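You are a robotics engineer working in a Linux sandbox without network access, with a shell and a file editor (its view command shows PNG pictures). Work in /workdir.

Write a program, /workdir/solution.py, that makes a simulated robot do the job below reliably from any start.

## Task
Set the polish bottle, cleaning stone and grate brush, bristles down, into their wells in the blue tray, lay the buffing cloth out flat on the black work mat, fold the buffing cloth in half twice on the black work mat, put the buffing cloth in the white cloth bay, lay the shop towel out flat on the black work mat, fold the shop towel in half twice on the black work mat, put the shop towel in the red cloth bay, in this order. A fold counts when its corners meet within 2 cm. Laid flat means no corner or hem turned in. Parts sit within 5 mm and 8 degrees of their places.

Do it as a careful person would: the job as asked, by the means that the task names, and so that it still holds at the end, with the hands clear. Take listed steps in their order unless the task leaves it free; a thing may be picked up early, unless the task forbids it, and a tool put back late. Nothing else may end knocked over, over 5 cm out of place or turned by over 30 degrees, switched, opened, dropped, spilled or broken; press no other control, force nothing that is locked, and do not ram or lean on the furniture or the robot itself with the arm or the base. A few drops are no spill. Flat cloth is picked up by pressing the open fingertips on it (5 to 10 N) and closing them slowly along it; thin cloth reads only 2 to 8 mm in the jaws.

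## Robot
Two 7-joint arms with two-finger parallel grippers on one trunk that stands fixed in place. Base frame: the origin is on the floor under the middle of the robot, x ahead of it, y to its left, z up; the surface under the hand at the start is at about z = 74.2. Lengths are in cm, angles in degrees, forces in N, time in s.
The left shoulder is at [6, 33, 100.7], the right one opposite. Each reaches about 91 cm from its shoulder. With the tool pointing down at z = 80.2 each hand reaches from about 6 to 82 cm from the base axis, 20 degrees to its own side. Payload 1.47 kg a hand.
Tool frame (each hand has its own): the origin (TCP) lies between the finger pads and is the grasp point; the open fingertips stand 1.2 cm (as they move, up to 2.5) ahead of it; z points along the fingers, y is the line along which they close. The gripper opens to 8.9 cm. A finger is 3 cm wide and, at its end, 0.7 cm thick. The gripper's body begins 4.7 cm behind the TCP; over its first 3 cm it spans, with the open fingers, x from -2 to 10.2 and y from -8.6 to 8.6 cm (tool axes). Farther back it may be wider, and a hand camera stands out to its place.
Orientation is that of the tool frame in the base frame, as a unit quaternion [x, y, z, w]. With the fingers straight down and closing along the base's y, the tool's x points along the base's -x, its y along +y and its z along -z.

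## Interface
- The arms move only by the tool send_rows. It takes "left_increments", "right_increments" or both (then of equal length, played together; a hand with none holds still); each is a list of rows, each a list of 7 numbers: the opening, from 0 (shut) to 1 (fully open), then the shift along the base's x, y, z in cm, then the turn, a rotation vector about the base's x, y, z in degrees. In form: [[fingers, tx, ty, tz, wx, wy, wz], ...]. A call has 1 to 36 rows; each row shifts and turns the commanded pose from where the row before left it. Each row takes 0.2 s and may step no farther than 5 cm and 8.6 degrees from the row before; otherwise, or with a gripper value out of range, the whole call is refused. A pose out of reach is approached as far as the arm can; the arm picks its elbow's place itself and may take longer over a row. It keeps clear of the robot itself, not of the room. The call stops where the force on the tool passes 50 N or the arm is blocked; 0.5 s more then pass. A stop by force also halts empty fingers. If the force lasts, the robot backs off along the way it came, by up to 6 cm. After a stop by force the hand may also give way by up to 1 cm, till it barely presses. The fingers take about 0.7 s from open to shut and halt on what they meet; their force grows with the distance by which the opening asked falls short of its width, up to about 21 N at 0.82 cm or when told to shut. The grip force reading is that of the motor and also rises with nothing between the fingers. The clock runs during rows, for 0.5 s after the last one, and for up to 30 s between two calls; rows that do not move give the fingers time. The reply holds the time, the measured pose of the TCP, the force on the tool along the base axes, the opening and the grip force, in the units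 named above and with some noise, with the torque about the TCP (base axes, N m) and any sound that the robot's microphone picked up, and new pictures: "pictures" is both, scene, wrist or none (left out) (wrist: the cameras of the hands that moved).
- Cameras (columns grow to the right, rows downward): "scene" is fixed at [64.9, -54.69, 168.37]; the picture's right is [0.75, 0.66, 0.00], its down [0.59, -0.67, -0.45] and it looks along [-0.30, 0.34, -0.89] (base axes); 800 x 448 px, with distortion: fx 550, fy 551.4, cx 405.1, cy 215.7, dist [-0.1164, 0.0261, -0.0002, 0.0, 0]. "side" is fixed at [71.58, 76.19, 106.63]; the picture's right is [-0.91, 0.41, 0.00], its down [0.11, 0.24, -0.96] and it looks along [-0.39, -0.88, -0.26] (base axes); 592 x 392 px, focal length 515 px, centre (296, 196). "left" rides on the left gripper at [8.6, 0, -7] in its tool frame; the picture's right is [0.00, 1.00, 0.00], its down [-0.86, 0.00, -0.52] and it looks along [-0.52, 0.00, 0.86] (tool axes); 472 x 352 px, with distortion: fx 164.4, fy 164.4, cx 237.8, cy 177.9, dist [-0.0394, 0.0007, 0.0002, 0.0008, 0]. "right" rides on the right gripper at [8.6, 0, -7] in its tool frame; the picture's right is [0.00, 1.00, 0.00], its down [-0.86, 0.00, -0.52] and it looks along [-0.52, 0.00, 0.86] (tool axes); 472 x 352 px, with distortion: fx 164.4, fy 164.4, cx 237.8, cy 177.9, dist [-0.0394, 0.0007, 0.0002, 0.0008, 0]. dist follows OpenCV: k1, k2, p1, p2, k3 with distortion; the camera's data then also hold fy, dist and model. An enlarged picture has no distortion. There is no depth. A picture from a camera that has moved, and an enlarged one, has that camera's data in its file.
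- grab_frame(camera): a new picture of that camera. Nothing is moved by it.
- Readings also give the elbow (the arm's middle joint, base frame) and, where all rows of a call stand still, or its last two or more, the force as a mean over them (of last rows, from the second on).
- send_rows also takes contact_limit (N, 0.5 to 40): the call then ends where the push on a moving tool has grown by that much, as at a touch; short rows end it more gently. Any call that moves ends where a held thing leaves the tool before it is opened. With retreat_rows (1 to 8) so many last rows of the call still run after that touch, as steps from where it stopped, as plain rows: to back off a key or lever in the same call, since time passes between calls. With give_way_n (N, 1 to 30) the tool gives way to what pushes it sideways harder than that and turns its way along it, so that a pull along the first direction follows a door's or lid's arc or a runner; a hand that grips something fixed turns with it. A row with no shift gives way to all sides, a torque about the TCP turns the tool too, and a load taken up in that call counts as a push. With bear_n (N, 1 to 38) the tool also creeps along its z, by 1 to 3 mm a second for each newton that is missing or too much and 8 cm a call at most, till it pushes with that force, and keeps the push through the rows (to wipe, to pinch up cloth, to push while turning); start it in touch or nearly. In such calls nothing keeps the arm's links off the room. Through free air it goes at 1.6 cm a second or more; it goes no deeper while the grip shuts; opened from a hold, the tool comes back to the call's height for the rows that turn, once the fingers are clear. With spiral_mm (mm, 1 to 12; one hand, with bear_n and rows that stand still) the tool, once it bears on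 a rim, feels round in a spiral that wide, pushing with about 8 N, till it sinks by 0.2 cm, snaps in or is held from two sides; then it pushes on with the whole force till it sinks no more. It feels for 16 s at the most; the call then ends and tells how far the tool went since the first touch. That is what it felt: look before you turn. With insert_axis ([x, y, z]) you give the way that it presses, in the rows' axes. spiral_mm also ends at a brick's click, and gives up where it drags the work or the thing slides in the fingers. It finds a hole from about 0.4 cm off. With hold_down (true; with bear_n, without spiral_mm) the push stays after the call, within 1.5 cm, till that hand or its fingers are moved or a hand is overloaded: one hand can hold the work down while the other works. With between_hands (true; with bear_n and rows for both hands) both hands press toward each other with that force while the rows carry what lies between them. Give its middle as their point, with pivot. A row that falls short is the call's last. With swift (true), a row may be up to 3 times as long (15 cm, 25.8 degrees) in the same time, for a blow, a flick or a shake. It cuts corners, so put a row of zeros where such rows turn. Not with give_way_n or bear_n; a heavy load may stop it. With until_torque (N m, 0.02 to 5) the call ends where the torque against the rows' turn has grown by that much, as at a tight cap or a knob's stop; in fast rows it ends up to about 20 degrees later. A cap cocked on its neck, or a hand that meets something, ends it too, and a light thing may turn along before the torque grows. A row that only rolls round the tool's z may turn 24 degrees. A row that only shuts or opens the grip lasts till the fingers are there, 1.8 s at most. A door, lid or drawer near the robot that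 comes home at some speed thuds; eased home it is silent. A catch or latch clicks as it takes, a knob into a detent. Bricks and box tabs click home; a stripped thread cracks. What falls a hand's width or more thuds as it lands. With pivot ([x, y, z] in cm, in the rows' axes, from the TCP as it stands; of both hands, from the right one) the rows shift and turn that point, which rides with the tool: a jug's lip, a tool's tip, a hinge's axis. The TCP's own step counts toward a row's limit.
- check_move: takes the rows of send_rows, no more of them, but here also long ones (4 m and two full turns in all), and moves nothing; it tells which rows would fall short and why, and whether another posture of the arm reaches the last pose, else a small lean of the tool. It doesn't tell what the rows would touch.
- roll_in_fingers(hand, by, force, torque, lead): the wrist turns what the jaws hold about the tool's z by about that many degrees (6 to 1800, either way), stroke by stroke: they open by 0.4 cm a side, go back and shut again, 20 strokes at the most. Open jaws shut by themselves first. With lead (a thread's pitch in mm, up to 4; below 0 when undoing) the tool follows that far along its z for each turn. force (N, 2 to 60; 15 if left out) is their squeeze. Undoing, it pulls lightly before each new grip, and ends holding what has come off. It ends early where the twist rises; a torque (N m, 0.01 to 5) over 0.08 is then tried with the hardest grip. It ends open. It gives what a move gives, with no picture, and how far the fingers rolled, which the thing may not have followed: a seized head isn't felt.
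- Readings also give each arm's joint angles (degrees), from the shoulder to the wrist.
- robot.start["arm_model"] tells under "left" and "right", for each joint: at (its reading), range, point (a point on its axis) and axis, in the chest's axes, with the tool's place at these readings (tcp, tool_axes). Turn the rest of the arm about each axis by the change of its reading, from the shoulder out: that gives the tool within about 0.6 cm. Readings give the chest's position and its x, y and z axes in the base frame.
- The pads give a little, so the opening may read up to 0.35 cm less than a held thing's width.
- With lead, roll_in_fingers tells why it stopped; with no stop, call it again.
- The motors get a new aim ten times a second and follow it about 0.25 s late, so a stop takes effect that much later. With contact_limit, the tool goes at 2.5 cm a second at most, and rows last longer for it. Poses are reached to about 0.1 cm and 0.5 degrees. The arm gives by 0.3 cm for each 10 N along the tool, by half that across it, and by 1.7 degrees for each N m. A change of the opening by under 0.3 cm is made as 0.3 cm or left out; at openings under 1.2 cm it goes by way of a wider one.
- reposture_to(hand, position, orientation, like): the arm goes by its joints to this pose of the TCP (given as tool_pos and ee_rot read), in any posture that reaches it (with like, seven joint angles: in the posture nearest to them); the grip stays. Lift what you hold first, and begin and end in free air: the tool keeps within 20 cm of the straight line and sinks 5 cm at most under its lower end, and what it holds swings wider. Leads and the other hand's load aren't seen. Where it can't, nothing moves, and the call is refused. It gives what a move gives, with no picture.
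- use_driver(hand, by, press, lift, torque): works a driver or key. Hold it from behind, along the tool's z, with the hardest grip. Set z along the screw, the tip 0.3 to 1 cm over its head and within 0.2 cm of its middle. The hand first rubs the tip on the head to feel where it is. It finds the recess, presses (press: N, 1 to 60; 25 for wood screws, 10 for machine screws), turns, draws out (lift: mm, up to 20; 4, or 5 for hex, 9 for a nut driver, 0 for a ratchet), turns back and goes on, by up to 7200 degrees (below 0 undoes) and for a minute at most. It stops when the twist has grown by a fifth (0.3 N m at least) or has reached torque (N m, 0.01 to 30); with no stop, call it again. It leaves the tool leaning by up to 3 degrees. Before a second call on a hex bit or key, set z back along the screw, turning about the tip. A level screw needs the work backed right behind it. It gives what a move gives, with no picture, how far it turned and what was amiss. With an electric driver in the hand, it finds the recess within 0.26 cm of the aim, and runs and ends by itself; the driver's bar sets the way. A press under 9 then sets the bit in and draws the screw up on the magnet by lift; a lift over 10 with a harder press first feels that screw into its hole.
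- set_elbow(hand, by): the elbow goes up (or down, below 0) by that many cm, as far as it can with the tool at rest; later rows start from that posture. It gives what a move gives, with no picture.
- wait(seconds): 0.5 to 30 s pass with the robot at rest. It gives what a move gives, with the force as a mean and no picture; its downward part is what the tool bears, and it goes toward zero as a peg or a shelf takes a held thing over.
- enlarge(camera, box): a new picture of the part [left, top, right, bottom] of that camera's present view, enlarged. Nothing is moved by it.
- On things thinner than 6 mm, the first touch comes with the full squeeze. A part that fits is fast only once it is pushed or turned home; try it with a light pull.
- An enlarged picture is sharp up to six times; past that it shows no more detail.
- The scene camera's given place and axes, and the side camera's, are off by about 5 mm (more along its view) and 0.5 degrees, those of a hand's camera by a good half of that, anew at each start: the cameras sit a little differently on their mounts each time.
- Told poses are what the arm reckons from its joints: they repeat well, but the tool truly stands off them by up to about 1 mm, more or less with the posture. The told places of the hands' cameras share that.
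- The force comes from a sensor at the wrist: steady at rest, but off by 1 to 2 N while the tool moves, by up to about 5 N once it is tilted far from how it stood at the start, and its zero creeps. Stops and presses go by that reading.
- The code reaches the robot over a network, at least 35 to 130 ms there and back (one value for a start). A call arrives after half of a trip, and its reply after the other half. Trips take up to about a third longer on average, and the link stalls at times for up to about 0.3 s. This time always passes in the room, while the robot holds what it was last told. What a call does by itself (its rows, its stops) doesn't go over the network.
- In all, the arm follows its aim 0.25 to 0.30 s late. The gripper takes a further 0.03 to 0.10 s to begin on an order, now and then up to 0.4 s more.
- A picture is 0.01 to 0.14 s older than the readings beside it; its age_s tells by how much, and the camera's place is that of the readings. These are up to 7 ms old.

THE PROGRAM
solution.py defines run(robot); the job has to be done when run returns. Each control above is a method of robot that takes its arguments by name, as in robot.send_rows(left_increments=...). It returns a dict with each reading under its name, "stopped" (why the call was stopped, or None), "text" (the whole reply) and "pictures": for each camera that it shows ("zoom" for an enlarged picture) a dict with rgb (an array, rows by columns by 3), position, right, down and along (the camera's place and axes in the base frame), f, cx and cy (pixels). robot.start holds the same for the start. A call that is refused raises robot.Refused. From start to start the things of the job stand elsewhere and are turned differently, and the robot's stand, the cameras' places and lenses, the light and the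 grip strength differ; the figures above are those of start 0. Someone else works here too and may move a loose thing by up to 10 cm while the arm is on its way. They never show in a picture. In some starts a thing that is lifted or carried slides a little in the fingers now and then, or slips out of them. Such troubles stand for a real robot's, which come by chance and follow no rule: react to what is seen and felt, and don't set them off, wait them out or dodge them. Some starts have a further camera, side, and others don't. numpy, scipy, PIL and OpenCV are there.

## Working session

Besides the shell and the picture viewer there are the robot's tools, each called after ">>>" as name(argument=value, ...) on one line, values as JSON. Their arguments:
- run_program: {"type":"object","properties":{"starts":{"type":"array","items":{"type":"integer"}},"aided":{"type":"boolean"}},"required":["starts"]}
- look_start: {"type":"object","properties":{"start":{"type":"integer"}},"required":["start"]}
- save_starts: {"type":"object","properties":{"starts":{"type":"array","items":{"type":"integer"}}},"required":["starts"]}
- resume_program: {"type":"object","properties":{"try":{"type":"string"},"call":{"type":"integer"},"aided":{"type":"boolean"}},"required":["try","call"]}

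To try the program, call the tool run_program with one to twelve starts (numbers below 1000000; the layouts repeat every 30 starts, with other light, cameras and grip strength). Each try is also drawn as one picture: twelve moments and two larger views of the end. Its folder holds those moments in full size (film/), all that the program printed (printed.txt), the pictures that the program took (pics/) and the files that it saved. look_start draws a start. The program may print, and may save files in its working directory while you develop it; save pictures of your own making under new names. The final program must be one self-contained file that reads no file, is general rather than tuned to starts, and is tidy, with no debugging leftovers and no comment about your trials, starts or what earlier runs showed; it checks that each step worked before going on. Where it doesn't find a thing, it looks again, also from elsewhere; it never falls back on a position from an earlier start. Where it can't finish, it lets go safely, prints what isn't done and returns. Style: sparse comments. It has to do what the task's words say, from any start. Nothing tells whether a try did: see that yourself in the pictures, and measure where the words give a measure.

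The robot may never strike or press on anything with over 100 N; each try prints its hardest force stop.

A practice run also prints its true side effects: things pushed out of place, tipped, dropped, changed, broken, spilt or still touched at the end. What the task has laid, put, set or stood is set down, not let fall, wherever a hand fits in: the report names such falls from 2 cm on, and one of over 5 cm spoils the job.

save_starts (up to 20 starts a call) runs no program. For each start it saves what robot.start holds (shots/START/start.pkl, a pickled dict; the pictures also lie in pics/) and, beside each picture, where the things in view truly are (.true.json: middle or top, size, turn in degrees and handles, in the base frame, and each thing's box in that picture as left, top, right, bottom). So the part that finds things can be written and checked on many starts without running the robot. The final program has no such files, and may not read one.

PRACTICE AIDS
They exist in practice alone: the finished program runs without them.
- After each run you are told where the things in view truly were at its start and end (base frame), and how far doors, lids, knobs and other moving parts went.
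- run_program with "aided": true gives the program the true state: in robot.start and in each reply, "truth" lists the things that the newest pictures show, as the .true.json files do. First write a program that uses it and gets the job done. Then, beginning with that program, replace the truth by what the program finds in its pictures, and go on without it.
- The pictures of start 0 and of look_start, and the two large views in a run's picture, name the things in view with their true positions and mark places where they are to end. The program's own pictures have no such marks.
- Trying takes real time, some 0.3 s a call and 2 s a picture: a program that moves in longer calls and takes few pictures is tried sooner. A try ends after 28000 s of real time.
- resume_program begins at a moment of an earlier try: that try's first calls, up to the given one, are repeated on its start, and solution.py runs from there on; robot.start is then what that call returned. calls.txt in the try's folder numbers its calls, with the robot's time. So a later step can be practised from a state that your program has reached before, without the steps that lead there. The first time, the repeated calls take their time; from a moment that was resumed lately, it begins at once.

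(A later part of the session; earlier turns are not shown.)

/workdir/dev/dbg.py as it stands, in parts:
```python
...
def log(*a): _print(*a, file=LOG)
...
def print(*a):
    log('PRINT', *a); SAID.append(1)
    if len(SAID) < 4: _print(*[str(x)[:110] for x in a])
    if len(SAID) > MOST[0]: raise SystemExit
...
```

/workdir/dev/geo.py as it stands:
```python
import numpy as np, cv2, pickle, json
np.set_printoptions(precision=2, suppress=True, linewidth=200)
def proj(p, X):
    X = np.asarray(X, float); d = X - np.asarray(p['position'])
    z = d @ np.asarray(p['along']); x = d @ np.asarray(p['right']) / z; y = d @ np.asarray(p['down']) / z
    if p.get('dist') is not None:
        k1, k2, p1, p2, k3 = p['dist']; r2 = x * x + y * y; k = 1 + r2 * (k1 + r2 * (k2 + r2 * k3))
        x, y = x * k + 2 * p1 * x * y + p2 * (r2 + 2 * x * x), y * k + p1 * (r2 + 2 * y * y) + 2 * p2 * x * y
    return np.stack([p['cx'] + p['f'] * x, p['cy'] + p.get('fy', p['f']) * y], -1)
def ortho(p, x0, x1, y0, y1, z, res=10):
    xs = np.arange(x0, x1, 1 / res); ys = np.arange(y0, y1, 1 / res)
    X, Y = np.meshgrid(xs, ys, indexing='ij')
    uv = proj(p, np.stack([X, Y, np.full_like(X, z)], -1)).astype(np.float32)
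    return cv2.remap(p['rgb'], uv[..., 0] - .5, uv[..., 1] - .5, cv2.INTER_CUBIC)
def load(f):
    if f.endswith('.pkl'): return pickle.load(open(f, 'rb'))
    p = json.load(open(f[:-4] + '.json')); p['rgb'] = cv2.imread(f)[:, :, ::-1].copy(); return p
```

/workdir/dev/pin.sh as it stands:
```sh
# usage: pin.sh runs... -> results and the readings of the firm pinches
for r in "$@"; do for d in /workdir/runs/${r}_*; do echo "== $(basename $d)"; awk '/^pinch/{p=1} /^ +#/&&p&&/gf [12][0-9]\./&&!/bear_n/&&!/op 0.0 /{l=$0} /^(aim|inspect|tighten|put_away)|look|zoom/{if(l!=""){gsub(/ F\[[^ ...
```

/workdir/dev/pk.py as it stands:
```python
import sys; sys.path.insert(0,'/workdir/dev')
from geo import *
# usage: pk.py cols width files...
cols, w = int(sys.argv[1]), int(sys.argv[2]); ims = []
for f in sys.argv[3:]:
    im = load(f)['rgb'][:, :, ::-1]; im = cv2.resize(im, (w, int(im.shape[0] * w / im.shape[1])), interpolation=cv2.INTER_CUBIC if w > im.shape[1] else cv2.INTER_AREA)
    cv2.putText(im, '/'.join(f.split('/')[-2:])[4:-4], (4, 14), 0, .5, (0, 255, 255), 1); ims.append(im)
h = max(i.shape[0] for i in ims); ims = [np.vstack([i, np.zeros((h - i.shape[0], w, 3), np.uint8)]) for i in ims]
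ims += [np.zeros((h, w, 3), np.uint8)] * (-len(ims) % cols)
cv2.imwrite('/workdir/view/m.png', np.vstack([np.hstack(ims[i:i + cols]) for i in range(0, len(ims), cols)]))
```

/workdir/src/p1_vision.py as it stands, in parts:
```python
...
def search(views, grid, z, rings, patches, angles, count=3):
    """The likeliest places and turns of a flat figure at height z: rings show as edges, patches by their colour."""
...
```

```bash
cd /workdir; python3 dev/sq.py towel 115_start3 115_start10 115_start14 115_start15 115_start5 115_start2 115_start25 115_start9 115_start0 115_start11| cut -c1-190; grep -h PRINT runs/115_start{3,10,14,15,5}/log.txt | cut -c1-150 | sort | uniq -c
```

```text
115_start3 mat [55.7 -1. ]
   s ctr [ 0.6 -0. ] ang 8.8 area 620 sides [21.23 28.82 25.58 27.35] gaps [0.3 0.13 0.45 0.33]] true-seen [[0.1,0.2],[-0.8,2.8],[-1.5,-0.3],[0.1,-0.2]] top 77.0
   s ctr [1.3 0.2] ang 11.0 area 583 sides [18.94 28.6 24.48 27.72] gaps [0.22 0.73 1.07 0.28]] true-seen [[0.1,0.2],[-0.7,2.7],[-2.8,-0.4],[0.1,-0.3]] top 77.2
   s ctr [1.4 1.7] ang 2.1 area 489 sides [18.18 28.57 18.73 27.77] gaps [0.14 0.67 0.82 0.23]] true-seen [[0.0,0.1],[-0.6,3.5],[-1.3,-0.5],[0.0,-0.1]] top 77.0
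   s ctr [ 1.2 -0.5] ang 20.4 area 514 sides [17.16 29. 24.73 25.22] gaps [0.25 0.87 0.75 0.39]] true-seen [[-0.2,0.2],[-6.7,3.7],[-3.1,-0.3],[0.1,-0.3]] top 77.1
   s ctr [2.9 0.3] ang 13.9 area 509 sides [17.33 30.7 23.35 25.82] gaps [0.23 0.69 2.12 0.46]] true-seen [[-0.1,0.2],[-9.2,4.4],[-5.1,-1.2],[0.2,-0.1]] top 76.1
   s ctr [2.8 0.2] ang 11.1 area 521 sides [17.51 31.05 22.48 26.92] gaps [0.15 0.58 2.19 0.31]] true-seen [[0.0,0.2],[-9.1,4.4],[-4.3,-0.7],[0.1,-0.3]] top 76.3
115_start10 mat [50.6 -1.2]
   s ctr [0.2 1.9] ang 8.3 area 654 sides [24.18 27.43 26.46 26.52] gaps [1.35 0.63 0.34 0.42]] true-seen [[1.7,0.1],[-1.1,0.3],[0.1,0.3],[0.4,0.0]] top 76.7
   u ctr [3.1 1.1] ang 13.4 area 653 sides [27.65 27.88 25.25 25.12] gaps [0.24 1.24 0.23 0.36]] true-seen [[0.2,0.0],[-0.6,0.8],[0.0,0.4],[0.2,0.0]] top 77.1
   s ctr [0.9 4.5] ang -11.4 area 683 sides [27.36 27.66 23.09 28. ] gaps [0.12 0.35 0.25 0.14]] true-seen [[0.3,0.2],[-0.2,0.6],[0.0,0.4],[0.0,0.0]] top 76.7
   s ctr [1. 4.] ang -9.3 area 700 sides [27.19 27.73 24.72 27.76] gaps [0.25 0.41 0.65 0.17]] true-seen [[0.3,0.2],[-0.4,0.6],[-1.1,0.6],[-0.2,0.0]] top 75.9
   s ctr [1.5 3.6] ang -8.2 area 697 sides [27.36 27.7 24.98 27.49] gaps [0.16 0.45 0.69 0.14]] true-seen [[0.3,0.2],[-0.6,0.6],[-1.6,0.4],[-0.1,0.0]] top 76.2
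   s ctr [1.2 3.8] ang -9.7 area 696 sides [27.22 27.54 24.71 27.83] gaps [0.19 0.45 0.66 0.16]] true-seen [[0.3,0.2],[-0.5,0.6],[-1.3,0.6],[-0.1,0.1]] top 76.1
115_start14 mat [50.7 -6.2]
   s ctr [0.3 1.8] ang 8.8 area 647 sides [24.03 27.7 27.11 27.29] gaps [0.41 0.26 0.47 0.35]] true-seen [[0.6,0.2],[-1.2,0.9],[-0.3,0.1],[0.2,-0.1]] top 77.1
   u ctr [0.5 1.9] ang 8.7 area 653 sides [24.8 27.23 26.91 27.03] gaps [0.36 0.75 0.24 0.23]] true-seen [[0.6,0.1],[-1.0,0.1],[-0.2,0.2],[0.1,0.1]] top 77.1
   u ctr [0.9 2. ] ang 8.5 area 680 sides [26.61 27.22 26.78 26.98] gaps [0.37 0.53 0.36 0.37]] true-seen [[0.5,0.3],[-0.8,0.1],[-0.1,0.1],[0.1,0.0]] top 76.8
   s ctr [1.  3.4] ang -0.2 area 614 sides [24.69 27.51 24.99 25.7 ] gaps [1.12 0.25 0.5 0.5 ]] true-seen [[1.5,-0.2],[-1.3,0.8],[-0.3,0.2],[0.3,0.1]] top 76.9
   s ctr [-0.1  4. ] ang -5.8 area 643 sides [24.51 27.64 23.05 27.86] gaps [0.21 0.5 0.89 0.23]] true-seen [[0.3,0.4],[-3.8,1.0],[-4.5,0.2],[-0.2,0.0]] top 75.8
   s ctr [1.3 4.1] ang -9.6 area 555 sides [23.1 28.59 19.02 27.61] gaps [0.27 0.66 0.47 0.18]] true-seen [[0.2,0.3],[-1.0,0.9],[-2.8,-0.3],[-0.1,0.1]] top 76.4
115_start15 mat [45.5 -1.2]
   s ctr [-2.5 31.3] ang -11.1 area 666 sides [26.39 27.76 23.7 27.6 ] gaps [0.32 1.47 1.1 0.17]] true-seen [[-0.1,0.0],[-0.7,1.0],[-1.0,0.2],[1.4,0.0]] top 75.5
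   s ctr [4.1 4. ] ang -1.1 area 664 sides [23.27 27.58 26.12 27.2 ] gaps [0.46 0.38 0.76 0.1 ]] true-seen [[0.7,0.0],[-0.8,0.6],[-1.4,0.0],[-0.2,0.4]] top 76.7
   s ctr [4.7 2.4] ang 0.0 area 684 sides [24.93 27.92 26.01 27.77] gaps [0.34 0.18 0.91 0.35]] true-seen [[0.4,0.2],[-2.3,0.9],[-1.7,0.4],[1.2,0.2]] top 76.8
   u ctr [5.2 2.7] ang -1.6 area 702 sides [25.68 27.85 26.75 27.83] gaps [0.15 0.61 0.53 0.26]] true-seen [[0.4,0.2],[-2.8,0.7],[-1.7,0.2],[0.2,0.2]] top 75.7
   s ctr [4.  1.4] ang 1.0 area 668 sides [25. 28.12 24.11 28.2 ] gaps [0.24 0.33 0.71 0.43]] true-seen [[0.3,0.4],[-2.2,1.1],[-1.8,-0.1],[1.3,0.1]] top 76.1
   u ctr [6.  1.8] ang 3.5 area 669 sides [24.64 27.37 25.82 28.02] gaps [0.22 0.24 0.5 0.17]] true-seen [[0.3,0.3],[-3.3,0.5],[-2.1,0.2],[0.2,0.1]] top 75.9
115_start5 mat [40.6 -6.3]
   s ctr [2.7 2.1] ang 4.3 area 702 sides [26.82 27.7 26.91 27.84] gaps [0.53 0.16 0.3 0.3 ]] true-seen [[0.7,0.2],[-1.1,1.1],[-0.1,0.1],[0.1,0.1]] top 76.2
   s ctr [1.8 2.2] ang 2.9 area 708 sides [27.05 27.73 26.38 27.48] gaps [0.55 0.25 0.37 0.55]] true-seen [[0.7,0.2],[-1.3,1.1],[0.1,-0.1],[1.3,0.3]] top 76.3
   i ctr [1.1 2.2] ang 2.7 area 725 sides [27.35 28.13 27.22 27.35] gaps [0.24 0.29 0.49 0.02]] true-seen [[0.4,0.2],[-0.4,1.0],[-0.4,0.0],[-0.3,0.4]] top 76.1
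115_start2 mat [45.6  3.9]
   s ctr [3.3 1.4] ang 0.0 area 655 sides [27.48 27.38 25.03 26.01] gaps [0.94 0.9 0.44 0.31]] true-seen [[1.2,0.2],[-1.0,0.6],[-0.3,0.3],[0.3,0.2]] top 76.9
   u ctr [5.  2.8] ang -5.4 area 697 sides [27.19 28.24 25.98 27.75] gaps [0.24 0.84 0.57 0.21]] true-seen [[0.3,0.2],[-0.4,0.8],[-1.7,0.1],[0.1,0.1]] top 76.8
   s ctr [1.4 2.6] ang -1.4 area 733 sides [26.87 27.93 26.99 27.82] gaps [0.15 0.22 0.32 0.26]] true-seen [[0.3,0.1],[-0.4,0.5],[-0.3,0.3],[0.0,-0.1]] top 75.6
   i ctr [1.1 2.6] ang -1.2 area 764 sides [28.33 27.62 28.44 28.14] gaps [0.15 0.73 0.27 0.27]] true-seen [[0.2,0.2],[-0.4,0.5],[-0.3,0.2],[0.1,0.1]] top 75.0
115_start25 mat [55.5 -1.2]
   s ctr [-1.1  1.6] ang -0.6 area 743 sides [28.44 27.24 27.21 27.95] gaps [0.25 0.91 0.72 0.34]] true-seen [[0.2,0.4],[-0.7,0.9],[-0.4,0.2],[0.1,-0.2]] top 75.7
   u ctr [-1.3  1.5] ang -1.2 area 743 sides [28.29 27.41 26.99 27.64] gaps [0.24 0.46 0.53 0.15]] true-seen [[0.4,0.2],[-0.3,0.3],[-0.4,0.3],[0.0,0.0]] top 75.4
   s ctr [-2.4  2.2] ang -0.6 area 741 sides [27.34 27.92 26.84 27.92] gaps [0.15 0.25 0.33 0.23]] true-seen [[0.3,0.3],[0.0,0.6],[0.0,0.4],[0.0,-0.1]] top 75.4
   i ctr [-3.   2.3] ang 0.0 area 777 sides [28.35 28.01 28.35 28.38] gaps [0.15 0.42 0.33 0.23]] true-seen [[0.4,0.3],[-0.1,0.5],[-0.2,0.1],[0.1,-0.1]] top 74.7
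115_start9 mat [45.4  3.9]
   s ctr [1.9 2.1] ang -0.4 area 742 sides [27.89 27.42 27.03 27.63] gaps [0.23 1.14 0.45 0.21]] true-seen [[0.4,0.2],[-0.9,0.5],[-0.1,0.5],[0.0,0.0]] top 75.4
   u ctr [1.9 2. ] ang -0.4 area 740 sides [27.73 27.49 26.96 27.5 ] gaps [0.16 0.97 0.3 0.21]] true-seen [[0.4,0.1],[-0.7,0.5],[-0.1,0.6],[0.0,0.0]] top 75.4
   u ctr [1.9 2. ] ang -0.4 area 741 sides [27.76 27.62 27.17 27.64] gaps [0.23 0.97 0.44 0.35]] true-seen [[0.4,0.2],[-0.6,0.5],[-0.3,0.6],[0.0,-0.1]] top 75.4
   i ctr [1.1 2.2] ang 0.0 area 772 sides [28.72 27.55 28.15 28.1 ] gaps [0.16 0.75 0.28 0.22]] true-seen [[0.3,0.2],[-0.6,0.4],[-0.1,0.3],[0.1,-0.1]] top 74.9
115_start0 mat [ 40.6 -11.2]
   s ctr [2.  2.6] ang 2.3 area 722 sides [27.16 27.44 27.02 27.7 ] gaps [0.21 1.07 0.4 0.29]] true-seen [[0.3,0.0],[-0.8,0.8],[-0.2,0.2],[0.2,0.0]] top 76.1
   u ctr [2.  2.7] ang 2.1 area 723 sides [27.24 27.31 26.87 27.64] gaps [0.21 0.6 0.38 0.27]] true-seen [[0.3,0.0],[-0.5,0.3],[-0.1,0.1],[0.1,0.0]] top 76.1
   i ctr [1.2 2.8] ang 1.8 area 764 sides [28.27 27.76 28.39 28.09] gaps [0.18 0.57 0.43 0.25]] true-seen [[0.2,0.2],[-0.4,0.4],[-0.4,0.2],[0.1,0.1]] top 75.2
115_start11 mat [55.7 -1. ]
   s ctr [-1.5  2.3] ang -2.1 area 735 sides [27.5 28.32 26.92 27.47] gaps [0.15 0.33 0.58 0.32]] true-seen [[0.2,0.3],[0.1,0.6],[-0.6,0.0],[0.1,-0.2]] top 75.7
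   i ctr [-2.1  2.2] ang -1.6 area 774 sides [28.41 28.06 28.49 28.11] gaps [0.15 0.41 0.55 0.25]] true-seen [[0.2,0.2],[-0.2,0.3],[-0.5,0.1],[0.1,-0.1]] top 74.8
      1 PRINT buffing cloth: the cloth is not where it was
      1 PRINT grate brush: stopped in row 10 (right hand): the held thing left the tool; the commanded pose is now the measured one
      1 PRINT grate brush: stopped in row 3 (right hand): the held thing left the tool; the commanded pose is now the measured one
      1 PRINT shop towel: stopped in row 22 (left hand): the force on the tool passed its limit at 50 N (the readings are from after the stop); the commanded 
      3 PRINT shop towel: stopped in row 22 (right hand): the force on the tool passed its limit at 50 N (the readings are from after the stop); the commanded
      2 PRINT shop towel: the cloth is not in the fingers
      5 PRINT shop towel: the cloth is not where it was
      4 PRINT {cloth.name} is not folded in its bay')
```

```bash
cd /workdir; grep -E "RESULT|PRINT" runs/115_start4/log.txt | cut -c1-170 | head -24; grep -A22 "^second_fold" runs/115_start4/log.txt | head -24 | cut -c1-200
```

```text
RESULT variant {'n': 'A'}
RESULT yellow flat #105 open 0.99 top 74.7 [[35.0,5.1,74.3],[34.8,-22.5,74.3],[62.7,-23.6,74.3],[62.8,3.9,74.3]]
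RESULT   seen area 734 sides [27.5 27.6 27.7 27.4] gaps [0.  0.4 0.5 0.3] corners [[34.9,-22.4],[62.4,-23.8],[62.7,3.8],[35.1,5.0]]
RESULT yellow fold1 #125 [0.0,0.1,1.3] [0.2,-0.3,1.2] max 1.3
RESULT   seen area 374 sides [13.8 28.2 13.7 27.9] gaps [0.  0.5 0.5 0.4] corners [[34.9,-22.7],[48.7,-23.6],[48.6,4.6],[35.0,5.2]]
RESULT   hook right op 0.84 2.42 gf 27.8
PRINT buffing cloth: the two layers are not both in the fingers
RESULT yellow fold1 #141 [-0.2,0.1,2.2] [-0.2,-0.6,1.2] max 2.2
RESULT   seen area 379 sides [14.3 28.5 13.5 27.4] gaps [0.4 0.6 0.4 0.5] corners [[34.3,-22.2],[48.4,-24.1],[48.3,4.5],[34.8,5.2]]
RESULT   hook right op 0.94 2.42 gf 22.2
PRINT buffing cloth: the two layers are not both in the fingers
RESULT yellow fold1 #156 [0.5,-0.5,3.2] [-0.2,-0.6,1.2] max 3.3
RESULT   seen area 377 sides [14.1 28.5 13.5 27.4] gaps [0.5 0.6 0.4 0.6] corners [[34.4,-22.2],[48.4,-24.0],[48.3,4.5],[34.8,5.2]]
PRINT buffing cloth: the cloth is not where it was
RESULT yellow fold1 #164 [0.5,-0.5,3.2] [-0.2,-0.6,1.2] max 3.3
RESULT   seen area 377 sides [14.1 28.5 13.7 27.4] gaps [0.4 0.5 0.4 0.6] corners [[34.5,-22.2],[48.4,-24.0],[48.3,4.5],[34.6,5.2]]
RESULT   hook right op 0.84 2.42 gf 23.9
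PRINT buffing cloth: the two layers are not both in the fingers
RESULT yellow fold1 #179 [0.2,-1.5,2.6] [-0.2,-0.6,1.2] max 3.0
RESULT   seen area 375 sides [14.2 28.4 13.5 27.6] gaps [0.3 0.7 0.4 0.6] corners [[34.3,-22.4],[48.4,-23.8],[48.3,4.5],[34.8,5.3]]
RESULT   hook right op 0.91 2.42 gf 28.0
PRINT buffing cloth: the two layers are not both in the fingers
RESULT yellow fold1 #194 [0.0,-1.4,2.2] [-0.2,-0.7,1.1] max 2.6
RESULT   seen area 375 sides [14.2 28.3 13.5 27.5] gaps [0.2 0.7 0.4 0.5] corners [[34.3,-22.3],[48.4,-23.8],[48.3,4.5],[34.8,5.2]]
second_fold ([area 374 corners [[34.9, -22.7], [48.7, -23.6], [48.6, 4.6], [35.0, 5.2]] sides [13.83 28.19 13.66 27.88] gaps [0.02 0.46 0.48 0.45]] 3.40)
aim ([area 374 corners [[34.9, -22.7], [48.7, -23.6], [48.6, 4.6], [35.0, 5.2]] sides [13.83 28.19 13.66 27.88] gaps [0.02 0.46 0.48 0.45]] )
   #126 t234.1 send  r [ 36.64 -21.41  85.9 ] F[-0.1, -0.2, 0.8] op 2.34 gf 0.1 ey -38 j7 -148 J[44, -19, -24, 154, -11] 
   #127 look right
 -> aim {right:[[ 36.61 -22.54] yaw -3]}
pinch ({right:[[ 36.61 -22.54] yaw -3]} 10)
   #128 t235.5 send  r [ 36.71 -21.58  77.41] F[-0.1, -0.2, 0.2] op 4.69 gf 0.0 ey -32 j7 -159 J[49, -3, -30, 159, 1] 
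   #129 t236.7 send  r [ 36.62 -21.58  76.78] F[0.2, 0.1, 0.3] op 4.69 gf 0.0 ey -32 j7 -161 J[49, -2, -29, 159, 3] 
   #130 t239.8 send {'bear_n': 10} r [ 36.79 -20.01  76.67] F[-0.7, -8.2, 10.1] op 1.05 gf 13.1 ey -31 j7 -169 J[50, 0, -28, 159, 15] 
   #131 t240.8 send  r [ 36.66 -19.77  76.82] F[-0.3, -0.5, 0.5] op 1.05 gf 11.8 ey -31 j7 -170 J[50, -1, -28, 159, 16] 
   #132 t242.4 send  r [ 36.68 -19.78  76.83] F[0.0, -0.5, 0.3] op 0.84 gf 27.8 ey -31 j7 -170 J[50, -1, -28, 159, 16] 
   #133 zoom right
      true [[35.1,5.3,74.3],[35.2,-19.7,74.4],[35.8,-19.6,76.8],[34.9,4.7,75.4]] d [25.   2.5 24.4  1.3 25.  24.4] open 0.5 top 76.8
RESULT   hook right op 0.84 2.42 gf 27.8
PRINT buffing cloth: the two layers are not both in the fingers
withdraw ()
   #134 t243.4 send  r [ 36.68 -19.78  76.83] F[0.1, -0.1, 0.4] op 0.84 gf 27.4 ey -31 j7 -170 J[50, -1, -28, 159, 16] 
   #135 t245.2 send  l [42.27  3.12 93.96] F[0.5, -0.4, -0.3] op 2.42 gf 0.0 ey 29 j7 129 J[43, 2, -4, 120, 0] 
   #136 t248.3 send  l [42.09 37.97 98.07] F[0.3, -0.8, -0.8] op 2.42 gf 0.0 ey 41 j7 6 J[33, -26, -36, 135, -16] 
   #137 t249.8 repo {'hand': 'left', 'position': [42.09, 37.97, 98.07], 'orientation': [1.0, -0.004, -0.001, 0.0], 'like': [7.840956853175406, -21.27714695206112, 0.0, 134.9, 0.0, 67.8, 6.2]} l [42.13
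   #138 t251.8 send  r [ 36.69 -20.05  83.99] F[-0.2, -0.2, 0.1] op 1.85 gf 0.1 ey -37 j7 -156 J[44, -17, -25, 157, -2] 
inspect ()
   #139 t255.2 send  l [41.26  2.76 94.02] F[0.2, -0.1, -0.4] op 2.42 gf 0.1 ey 29 j7 131 J[11, 1, 30, 121, 0] r [ 41.32 -21.21  93.92] F[-0.1, -0.1, 0.1] op 1.85 gf 0.0 ey -35 j7 -70 J[27, -17, -8, 1
--
```

```bash
cd /workdir; for s in 14 10; do awk '/^pack \(shop/{on=1} on&&/^fetch/{print substr($0,1,150)} on&&/^spread/{n++} on&&n==1&&!/^unroll/{print} on&&n==1&&/^unroll/{exit}' runs/115_start$s/log.txt | sed -E 's/ gf [0-9.]+ ey -?[0-9]+ j7 -?[0-9]+ J\[[^]]*\]//g' | cut -c1-210; done
```

```text
fetch ([area 439 corners [[55.4, 19.8], [77.0, 19.5], [78.0, 46.0], [59.7, 46.2]] sides [21.62 26.57 18.29 26.79] gaps [0.58 0.33 0.22 0.2 ]])
fetch ([area 635 corners [[39.1, 15.3], [66.6, 10.8], [71.1, 37.4], [49.7, 40.4]] sides [27.82 26.99 21.61 27.23] gaps [0.4  0.2  0.25 0.19]])
spread ([area 630 corners [[31.8, 15.4], [59.6, 9.4], [65.5, 35.2], [44.8, 39.6]] sides [28.49 26.47 21.15 27.49] gaps [0.43 0.37 0.18 0.19]])
aim ([area 630 corners [[31.8, 15.4], [59.6, 9.4], [65.5, 35.2], [44.8, 39.6]] sides [28.49 26.47 21.15 27.49] gaps [0.43 0.37 0.18 0.19]] )
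   #211 t379.8 send  l [63.82 33.83 85.88] F[0.0, 0.0, 0.2] op 0.0 r [58.9  11.13 86.12] F[0.1, 0.2, 0.2] op 0.0 
   #212 t380.9 repo {'hand': 'right', 'position': [58.9, 11.13, 86.12], 'orientation': [0.781, 0.624, 0.001, 0.001], 'like': [39.835387683317066, 49.68230996424548, 0.0, 56.3, 0.0, 72.8, -28.9]} r [58.83 11.07 
   #213 look right
   #214 look left
 -> aim {right:[[59.62 11.24] yaw -104] left:[[65.03 33.52] yaw 256]}
pinch ({right:[[59.62 11.24] yaw -104] left:[[65.03 33.52] yaw 256]})
   #215 t383.1 send  l [64.19 33.82 77.33] F[0.2, 0.2, 0.3] op 4.59 r [58.8  11.59 77.44] F[0.1, 0.4, 0.0] op 4.55 
   #216 t384.4 send  l [64.13 33.74 76.83] F[0.1, 0.2, 0.1] op 4.59 r [58.66 11.5  76.87] F[-0.4, 1.2, 1.8] op 4.59 
   #217 t387.5 send {'bear_n': 6} l [62.43 34.18 76.61] F[1.2, 0.0, 5.9] op 0.49 r [57.38 11.67 76.69] F[4.1, -0.9, 4.9] op 0.43 
   #218 t388.5 send  l [62.28 34.2  76.61] F[0.8, 0.1, 2.2] op 0.43 r [57.15 11.7  76.71] F[2.9, -0.3, 2.9] op 0.43 
   #219 t389.5 send  l [62.29 34.2  76.59] F[0.1, 0.2, 2.6] op 0.23 r [57.11 11.7  76.7 ] F[1.9, -1.5, 3.9] op 0.23 
   #220 t391.3 send  l [61.25 34.43 79.41] F[0.2, 0.1, 0.2] op 0.23 r [55.84 12.03 79.39] F[0.1, 0.4, 0.0] op 0.23 
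tighten (3)
   #221 t393.6 send {'contact_limit': 2} l [61.5  35.14 79.44] F[-0.1, -1.2, 0.2] op 0.23 r [55.71 11.45 79.4 ] F[0.5, 1.5, -0.1] op 0.23 9 (right hand): the force on the tool changed by as much as 
   #222 t394.6 send  l [61.5  35.13 79.45] F[0.0, -1.0, 0.1] op 0.23 r [55.7  11.45 79.41] F[0.6, 1.6, -0.1] op 0.23 
 -> tighten 12.19
   #223 t399.5 send  l [ 32.61   8.52 104.06] F[-0.1, -1.1, -0.2] op 0.23 r [ 32.72 -15.89 103.95] F[0.4, 2.2, 0.0] op 0.23 
   #224 t404.5 send  l [59.82  8.55 77.  ] F[-0.2, -0.4, 1.8] op 0.23 r [ 59.89 -15.78  77.11] F[0.3, 1.3, 0.2] op 0.23 
   #225 t407.6 send  l [58.14  8.61 82.07] F[-0.1, 0.3, 0.0] op 1.82 r [ 58.08 -15.79  81.92] F[0.1, 0.2, -0.1] op 1.75 
inspect ()
   #226 t409.4 send  l [49.6   8.35 94.06] F[-0.1, 0.4, 0.5] op 1.82 r [ 49.74 -15.69  94.03] F[0.2, 0.5, 0.4] op 1.75 
   #227 look left
      true [[36.3,8.5,74.3],[40.9,-18.2,74.6],[63.2,-16.9,75.9],[62.9,10.0,74.3]] d [27.1 22.4 26.9 26.6 37.  35.8] open 0.86 top 77.1
   #228 look right
 -> inspect [area 647 corners [[40.3, -18.4], [64.4, -17.8], [63.2, 9.9], [36.1, 8.6]] sides [24.03 27.7  27.11 27.29] gaps [0.41 0.26 0.47 0.35]]
fetch ([area 438 corners [[53.4, 21.3], [74.9, 22.7], [73.6, 49.5], [55.5, 48.0]] sides [21.5  26.9  18.17 26.79] gaps [0.56 0.33 0.36 0.24]])
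fetch ([area 639 corners [[37.0, 19.6], [64.8, 15.7], [68.7, 42.4], [47.4, 44.8]] sides [28.09 26.94 21.53 27.29] gaps [0.42 0.44 0.23 0.23]])
spread ([area 632 corners [[29.0, 19.6], [57.1, 14.7], [61.9, 40.5], [41.2, 44.2]] sides [28.56 26.34 21.08 27.48] gaps [0.47 0.29 0.16 0.17]])
aim ([area 632 corners [[29.0, 19.6], [57.1, 14.7], [61.9, 40.5], [41.2, 44.2]] sides [28.56 26.34 21.08 27.48] gaps [0.47 0.29 0.16 0.17]] )
   #211 t386.0 send  l [60.48 39.09 86.14] F[-0.6, -0.1, 0.3] op 0.0 r [56.01 16.5  86.  ] F[0.1, -0.4, 0.0] op 0.0 
   #212 t387.5 repo {'hand': 'right', 'position': [56.01, 16.5, 86.0], 'orientation': [0.767, 0.642, -0.003, 0.001], 'like': [44.70635522349705, 55.50984964688271, 0.0, 44.0, 0.0, 78.6, -27.6]} r [55.98 16.48 8
   #213 look right
   #214 look left
 -> aim {right:[[57.21 16.47] yaw -101] left:[[61.63 39.03] yaw 259]}
pinch ({right:[[57.21 16.47] yaw -101] left:[[61.63 39.03] yaw 259]})
   #215 t389.9 send  l [60.73 39.29 77.3 ] F[-0.1, -0.1, 0.1] op 4.6 r [56.27 16.69 77.37] F[0.0, -0.1, 0.1] op 4.64 
   #216 t391.1 send  l [60.73 39.25 76.77] F[-0.1, -0.3, -0.1] op 4.6 r [56.29 16.64 76.74] F[0.1, 0.1, 0.2] op 4.64 
   #217 t394.2 send {'bear_n': 6} l [59.06 39.52 76.59] F[0.7, -0.3, 5.4] op 0.44 r [54.88 16.9  76.69] F[5.4, -1.1, 5.8] op 0.59 
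   #218 t395.7 send  l [58.94 39.61 76.6 ] F[0.3, -0.2, 3.0] op 0.59 r [54.71 16.96 76.68] F[3.7, -1.4, 4.2] op 0.59 
   #219 t397.0 send  l [58.88 39.58 76.58] F[-0.5, 0.3, 3.3] op 0.24 r [54.63 16.97 76.69] F[2.2, -0.7, 4.1] op 0.2 
   #220 t398.1 send  l [57.77 39.74 79.39] F[-0.3, 0.1, 0.1] op 0.24 r [53.38 17.14 79.32] F[0.1, 0.2, -0.3] op 0.2 
tighten (3)
   #221 t400.3 send {'contact_limit': 2} l [57.92 40.35 79.4 ] F[-0.6, -1.6, -0.1] op 0.24 r [53.32 16.61 79.42] F[0.5, 1.3, 0.1] op 0.2 8 (right hand): the force on the tool changed by as much as 
   #222 t401.3 send  l [57.91 40.32 79.4 ] F[-0.4, -1.4, -0.1] op 0.24 r [53.34 16.63 79.3 ] F[0.4, 1.1, 0.1] op 0.2 
 -> tighten 12.06
   #223 t406.5 send  l [ 32.65  13.58 104.  ] F[-0.4, -1.4, -0.1] op 0.24 r [ 32.72 -10.56 103.97] F[-0.3, 1.2, -0.5] op 0.2 
   #224 t411.7 send  l [59.77 13.4  77.02] F[-0.3, -1.3, 0.3] op 0.24 r [ 59.75 -10.66  77.21] F[0.1, 1.1, 1.1] op 0.2 
   #225 t420.0 send  l [58.1  13.46 81.97] F[-0.2, -0.1, -0.2] op 1.8 r [ 57.96 -10.69  81.9 ] F[0.0, 0.1, 0.2] op 1.8 
inspect ()
   #226 t421.8 send  l [49.57 13.46 94.04] F[0.2, -0.2, 0.2] op 1.8 r [ 49.55 -10.58  94.01] F[0.4, -0.3, 0.2] op 1.8 
   #227 look left
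      true [[36.6,13.5,74.3],[41.7,-12.6,74.6],[63.1,-12.2,74.7],[62.7,15.1,74.4]] d [26.6 21.4 27.3 26.1 36.9 34.8] open 0.88 top 76.7
   #228 look right
 -> inspect [area 654 corners [[40.0, -12.7], [64.2, -12.5], [62.6, 14.8], [36.2, 13.5]] sides [24.18 27.43 26.46 26.52] gaps [1.35 0.63 0.34 0.42]]
```

```bash
cd /workdir; ls runs/115_start14/v2[0-3]*.pkl | head -12 | xargs -n1 basename | tr '\n' ' '; python3 dev/pk.py 3 472 runs/115_start14/v213.pkl runs/115_start14/v214.pkl runs/115_start14/v228.pkl runs/115_start10/v213.pkl runs/115_start10/v214.pkl runs/115_start10/v228.pkl
```

```text
v200.pkl v202.pkl v208.pkl v210.pkl v213.pkl v214.pkl v227.pkl v228.pkl v232.pkl v233.pkl v237.pkl v238.pkl 
```

View /workdir/view/m.png

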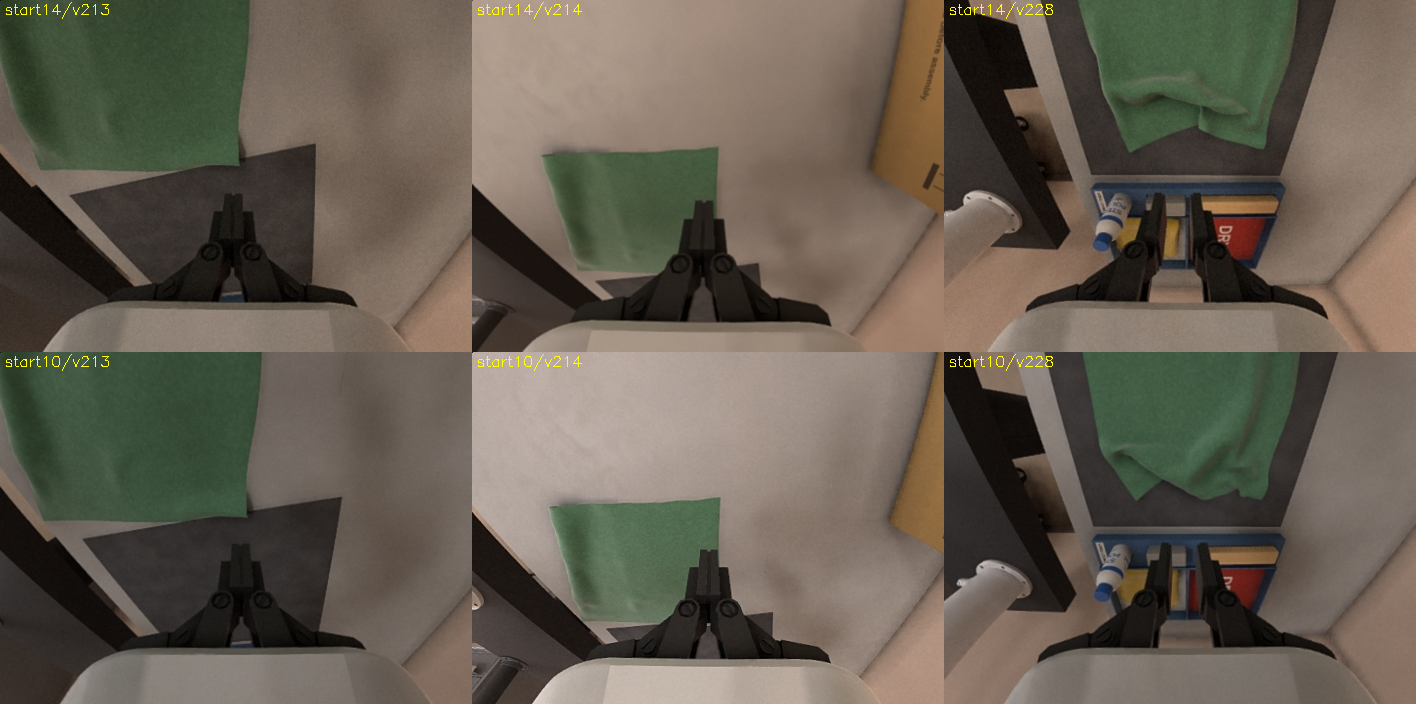

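```bash
cd /workdir; cat > dev/fs.py <<'E'
import sys,re,ast,glob
import numpy as np
rows=[]
for d in sorted(sum((glob.glob(f'/workdir/runs/{r}_start*') for r in sys.argv[2:]),[])):
    L=open(d+'/log.txt').read().split('\n'); on=False; mat=None; st=0
    for l in L:
        if l.startswith('STATE') and mat is None: mat=np.array(ast.literal_eval(l.split(' ',2)[2])['mat'][0][:2])
        if l.startswith('pack ('): on=sys.argv[1] in l; nf=0
        if not on: continue
        if l.startswith('fetch'): nf+=1
        if l.startswith('spread') and st==0: st=1; pre=[float(x) for x in re.search(r'sides \[(.*?)\]',l).group(1).split()]
        if st==1 and l.startswith(' -> aim'): m=re.search(r'right:\[\[(.*?)\] yaw (-?\d+)',l); g=np.array(m.group(1).split(),float); yaw=int(m.group(2))+90
        if st==1 and 'bear_n' in l: m=re.search(r' r \[(.*?)\] F(\[.*?\]) op ([\d.]+)',l); F=ast.literal_eval(m.group(2)); z=float(m.group(1).split()[2]); st=2
        if st==2 and l.startswith(' -> tighten'): half=float(l.split()[-1]); op=re.findall(r'op ([\d.]+)',prev)
        if l.strip().startswith('true [['): last=l
        if st==2 and l.startswith(' -> inspect'):
            s=np.array(ast.literal_eval(re.search(r'corners (\[\[.*?\]\])',l).group(1))); sd=re.search(r'sides \[(.*?)\]',l).group(1).split()
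            rows.append((g[1]-mat[1]-16.8, f"{d.split('/')[-1]:12} f{nf} grip x {g[0]-mat[0]:5.1f} off edge {g[1]-mat[1]-16.8:5.1f} yaw {yaw:3} reach {np.hypot(g[0]-6,g[1]+33):.1f} z {z:.2f} F {F} op {op} half {half} pre {pre[0]:.1f} {pre[2]:.1f} -> ang {np.degrees(np.arctan2(s[0,0]-s[3,0],s[3,1]-s[0,1])):5.1f} sides {float(sd[0]):.1f} {float(sd[2]):.1f} {last[last.index('top'):]}")); break
        prev=l
for r in sorted(rows): print(r[1].replace("'",""))
E
python3 dev/fs.py towel 099 104 111 115
```

```text
115_start25  f3 grip x   1.7 off edge  -0.4 yaw -27 reach 70.3 z 76.79 F [2.2, -1.8, 5.9] op [0.22, 0.22] half 12.45 pre 22.4 22.0 -> ang  -0.6 sides 28.4 27.2 top 75.7
104_start2   f3 grip x   5.1 off edge  -0.1 yaw -24 reach 69.8 z 76.92 F [1.0, -0.9, 5.4] op [0.24, 0.24] half 12.91 pre 22.5 21.9 -> ang  -0.6 sides 28.0 26.8 top 75.7
104_start25  f3 grip x   0.2 off edge  -0.0 yaw -29 reach 69.5 z 76.73 F [1.6, -1.4, 5.9] op [0.22, 0.22] half 12.45 pre 20.4 21.9 -> ang   9.0 sides 23.2 27.8 top 76.7
099_start25  f3 grip x   0.6 off edge  -0.0 yaw -28 reach 69.8 z 76.79 F [1.3, -0.6, 5.8] op [0.22, 0.22] half 12.61 pre 21.6 21.8 -> ang   6.2 sides 23.9 26.9 top 76.8
099_start18  f3 grip x   6.1 off edge   0.0 yaw -19 reach 70.3 z 76.80 F [3.3, -1.3, 5.2] op [0.24, 0.28] half 12.84 pre 25.2 21.6 -> ang   4.7 sides 26.7 26.8 top 75.9
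099_start3   f4 grip x   0.3 off edge   0.1 yaw -23 reach 69.8 z 76.83 F [2.0, -0.4, 5.1] op [0.24, 0.16] half 13.67 pre 22.5 22.0 -> ang   2.3 sides 26.1 25.9 top 75.7
111_start18  f3 grip x   6.1 off edge   0.2 yaw -18 reach 70.5 z 76.82 F [5.0, -1.6, 5.9] op [0.24, 1.01] half 12.69 pre 26.0 21.4 -> ang  -1.7 sides 28.3 26.8 top 75.7
111_start25  f3 grip x   0.7 off edge   0.2 yaw -28 reach 70.0 z 76.72 F [2.5, -1.6, 4.9] op [0.22, 1.0] half 12.6 pre 22.7 21.6 -> ang   0.4 sides 28.7 26.6 top 75.6
115_start3   f4 grip x  -0.3 off edge   0.3 yaw -24 reach 69.6 z 76.74 F [3.1, -1.9, 4.8] op [0.24, 0.36] half 12.92 pre 21.4 22.1 -> ang   8.8 sides 21.2 25.6 top 77.0
099_start9   f3 grip x   7.3 off edge   0.4 yaw -18 reach 71.5 z 76.73 F [4.5, -2.4, 5.3] op [0.23, 0.23] half 11.93 pre 25.1 27.5 -> ang   2.3 sides 27.8 26.7 top 76.0
111_start2   f3 grip x   5.0 off edge   0.4 yaw -24 reach 70.1 z 76.83 F [2.1, -0.8, 5.5] op [0.24, 0.2] half 12.92 pre 22.2 22.0 -> ang  -0.4 sides 25.4 24.0 top 76.2
115_start2   f3 grip x   5.1 off edge   0.4 yaw -24 reach 70.2 z 76.75 F [2.7, -1.7, 6.0] op [0.24, 0.24] half 12.57 pre 22.7 21.9 -> ang   0.0 sides 27.5 25.0 top 76.9
104_start12  f3 grip x   6.1 off edge   0.6 yaw -10 reach 70.7 z 76.83 F [4.1, -1.2, 5.8] op [0.23, 0.93] half 12.75 pre 26.5 21.5 -> ang   1.7 sides 28.1 27.3 top 75.7
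111_start4   f1 grip x  15.6 off edge   0.6 yaw -15 reach 71.8 z 76.62 F [1.7, -0.3, 4.3] op [0.24, 0.77] half 11.5 pre 28.3 26.9 -> ang   1.1 sides 27.6 26.7 top 76.6
104_start9   f3 grip x   6.7 off edge   0.7 yaw -18 reach 71.3 z 76.72 F [4.9, -2.3, 5.8] op [0.23, 0.23] half 11.9 pre 24.7 27.5 -> ang   6.9 sides 23.6 26.6 top 77.4
104_start14  f2 grip x   9.0 off edge   0.7 yaw -14 reach 69.6 z 76.72 F [4.5, -0.7, 5.8] op [0.23, 0.2] half 12.02 pre 28.5 21.1 -> ang  -0.6 sides 28.6 27.1 top 75.4
115_start14  f2 grip x   8.9 off edge   0.7 yaw -14 reach 69.5 z 76.69 F [4.1, -0.9, 4.9] op [0.23, 0.23] half 12.19 pre 28.5 21.1 -> ang   8.8 sides 24.0 27.1 top 77.1
099_start10  f2 grip x   6.6 off edge   0.7 yaw -12 reach 71.1 z 76.70 F [4.9, -1.3, 5.7] op [0.24, 0.2] half 12.24 pre 28.7 21.6 -> ang   0.0 sides 28.7 27.0 top 75.7
104_start4   f1 grip x  15.6 off edge   0.7 yaw -15 reach 71.8 z 76.58 F [3.3, -0.9, 5.9] op [0.24, 1.01] half 11.52 pre 28.3 26.9 -> ang  -0.6 sides 28.3 26.8 top 75.6
104_start18  f3 grip x   6.6 off edge   0.7 yaw -18 reach 71.1 z 76.82 F [1.6, -0.9, 7.0] op [0.24, 0.21] half 12.61 pre 25.9 21.4 -> ang   0.2 sides 25.7 25.4 top 75.9
115_start0   f1 grip x  17.2 off edge   0.8 yaw -17 reach 65.0 z 76.67 F [4.4, -2.3, 5.9] op [0.26, 1.02] half 12.34 pre 28.1 24.8 -> ang   2.3 sides 27.2 27.0 top 76.1
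099_start0   f1 grip x  17.2 off edge   0.8 yaw -17 reach 65.1 z 76.67 F [3.7, -2.2, 5.4] op [0.26, 0.99] half 12.37 pre 28.1 25.3 -> ang   3.4 sides 26.6 27.4 top 76.9
111_start0   f1 grip x  17.4 off edge   0.8 yaw -17 reach 65.2 z 76.71 F [3.9, -1.8, 5.4] op [0.26, 0.99] half 12.36 pre 28.1 25.1 -> ang   3.1 sides 27.0 27.3 top 76.4
104_start0   f1 grip x  17.0 off edge   0.8 yaw -17 reach 64.9 z 76.68 F [4.2, -1.8, 5.7] op [0.26, 0.26] half 11.99 pre 28.1 25.2 -> ang   0.4 sides 27.8 26.7 top 75.7
111_start14  f2 grip x   8.9 off edge   0.8 yaw -14 reach 69.6 z 76.74 F [4.4, -1.7, 6.1] op [0.23, 0.2] half 12.33 pre 28.5 21.2 -> ang  -1.0 sides 28.5 26.9 top 75.4
115_start10  f2 grip x   6.6 off edge   0.8 yaw -11 reach 71.2 z 76.69 F [5.4, -1.1, 5.8] op [0.24, 0.2] half 12.06 pre 28.6 21.1 -> ang   8.3 sides 24.2 26.5 top 76.7
104_start3   f4 grip x   0.6 off edge   0.8 yaw -23 reach 70.6 z 76.82 F [1.7, 0.3, 6.5] op [0.24, 0.8] half 12.42 pre 21.8 22.2 -> ang   2.3 sides 26.1 26.7 top 76.7
099_start12  f3 grip x   6.2 off edge   0.9 yaw -11 reach 71.1 z 76.79 F [4.4, -1.2, 5.3] op [0.23, 0.23] half 12.73 pre 26.3 21.5 -> ang   5.6 sides 25.5 27.3 top 75.8
111_start9   f3 grip x   6.7 off edge   0.9 yaw -17 reach 71.5 z 76.74 F [4.5, -2.9, 5.8] op [0.23, 1.12] half 12.25 pre 24.2 27.6 -> ang  -0.2 sides 28.5 27.0 top 75.7
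104_start8   f1 grip x  16.5 off edge   1.0 yaw -12 reach 68.6 z 76.73 F [5.0, -1.4, 5.8] op [0.23, 0.96] half 12.35 pre 28.1 21.2 -> ang   4.2 sides 26.4 27.4 top 75.9
099_start17  f1 grip x  14.5 off edge   1.0 yaw -11 reach 71.1 z 76.67 F [4.9, -1.3, 5.7] op [0.25, 0.14] half 12.17 pre 28.5 21.1 -> ang  -2.9 sides 28.6 27.0 top 75.4
111_start17  f1 grip x  14.7 off edge   1.0 yaw -12 reach 71.3 z 76.69 F [4.5, -0.8, 5.1] op [0.25, 0.22] half 11.98 pre 28.4 21.0 -> ang  -1.3 sides 28.1 26.8 top 75.8
104_start17  f1 grip x  14.7 off edge   1.0 yaw -12 reach 71.3 z 76.67 F [4.2, -1.0, 4.8] op [0.25, 0.22] half 12.36 pre 28.5 21.1 -> ang  -3.3 sides 28.6 26.9 top 75.4
099_start26  f1 grip x  14.4 off edge   1.1 yaw -15 reach 69.8 z 76.71 F [5.0, -1.2, 6.0] op [0.24, 1.08] half 12.3 pre 28.1 21.4 -> ang  -0.6 sides 28.2 26.9 top 75.6
115_start9   f3 grip x   6.8 off edge   1.1 yaw -18 reach 71.7 z 76.74 F [0.5, -1.0, 5.9] op [0.23, 0.75] half 12.4 pre 24.2 27.6 -> ang  -0.4 sides 27.9 27.0 top 75.4
099_start19  f1 grip x  16.1 off edge   1.2 yaw -10 reach 67.5 z 76.67 F [5.3, -2.4, 6.4] op [0.24, 0.99] half 12.26 pre 28.1 21.5 -> ang   0.8 sides 27.5 27.0 top 75.9
115_start5   f1 grip x  19.6 off edge   1.4 yaw  -8 reach 70.4 z 76.63 F [1.1, -0.2, 5.3] op [0.23, 0.76] half 12.25 pre 28.1 21.3 -> ang   4.3 sides 26.8 26.9 top 76.2
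115_start15  f3 grip x  10.1 off edge   1.6 yaw  -5 reach 70.5 z 76.61 F [1.2, 0.3, 6.0] op [0.23, 0.23] half 12.19 pre 27.9 24.8 -> ang -11.1 sides 26.4 23.7 top 75.5
111_start6   f1 grip x  21.1 off edge   1.6 yaw  -7 reach 68.8 z 76.62 F [0.8, -0.4, 5.2] op [0.24, 0.24] half 12.39 pre 27.6 21.5 -> ang   0.2 sides 26.9 26.7 top 75.5
111_start13  f1 grip x  15.0 off edge   1.7 yaw  -9 reach 72.0 z 76.65 F [1.5, -0.7, 6.7] op [0.23, 0.23] half 12.29 pre 28.0 21.5 -> ang  -0.6 sides 27.2 27.1 top 75.5
099_start6   f1 grip x  21.3 off edge   1.7 yaw  -7 reach 69.0 z 76.61 F [0.8, -0.3, 5.4] op [0.24, 0.24] half 12.38 pre 27.6 21.6 -> ang  -0.2 sides 27.2 26.7 top 75.4
115_start11  f4 grip x   0.7 off edge   2.0 yaw  -1 reach 71.5 z 76.68 F [1.0, 0.1, 5.5] op [0.22, 0.22] half 12.31 pre 24.2 21.6 -> ang  -2.1 sides 27.5 26.9 top 75.7
099_start16  f3 grip x  15.0 off edge   2.9 yaw  -1 reach 71.6 z 76.68 F [1.3, 0.4, 5.5] op [0.25, 0.25] half 12.28 pre 27.4 26.1 -> ang  -1.0 sides 27.2 26.8 top 75.5
115_start1   f1 grip x  14.8 off edge   3.0 yaw  -6 reach 71.5 z 76.60 F [0.9, 0.3, 5.3] op [0.23, 0.23] half 12.16 pre 27.6 21.8 -> ang  -0.4 sides 27.2 27.0 top 75.4
111_start1   f1 grip x  14.9 off edge   3.2 yaw  -6 reach 71.7 z 76.59 F [0.6, -0.1, 5.4] op [0.23, 0.23] half 12.23 pre 27.8 21.8 -> ang  -1.0 sides 27.3 27.1 top 75.4
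```

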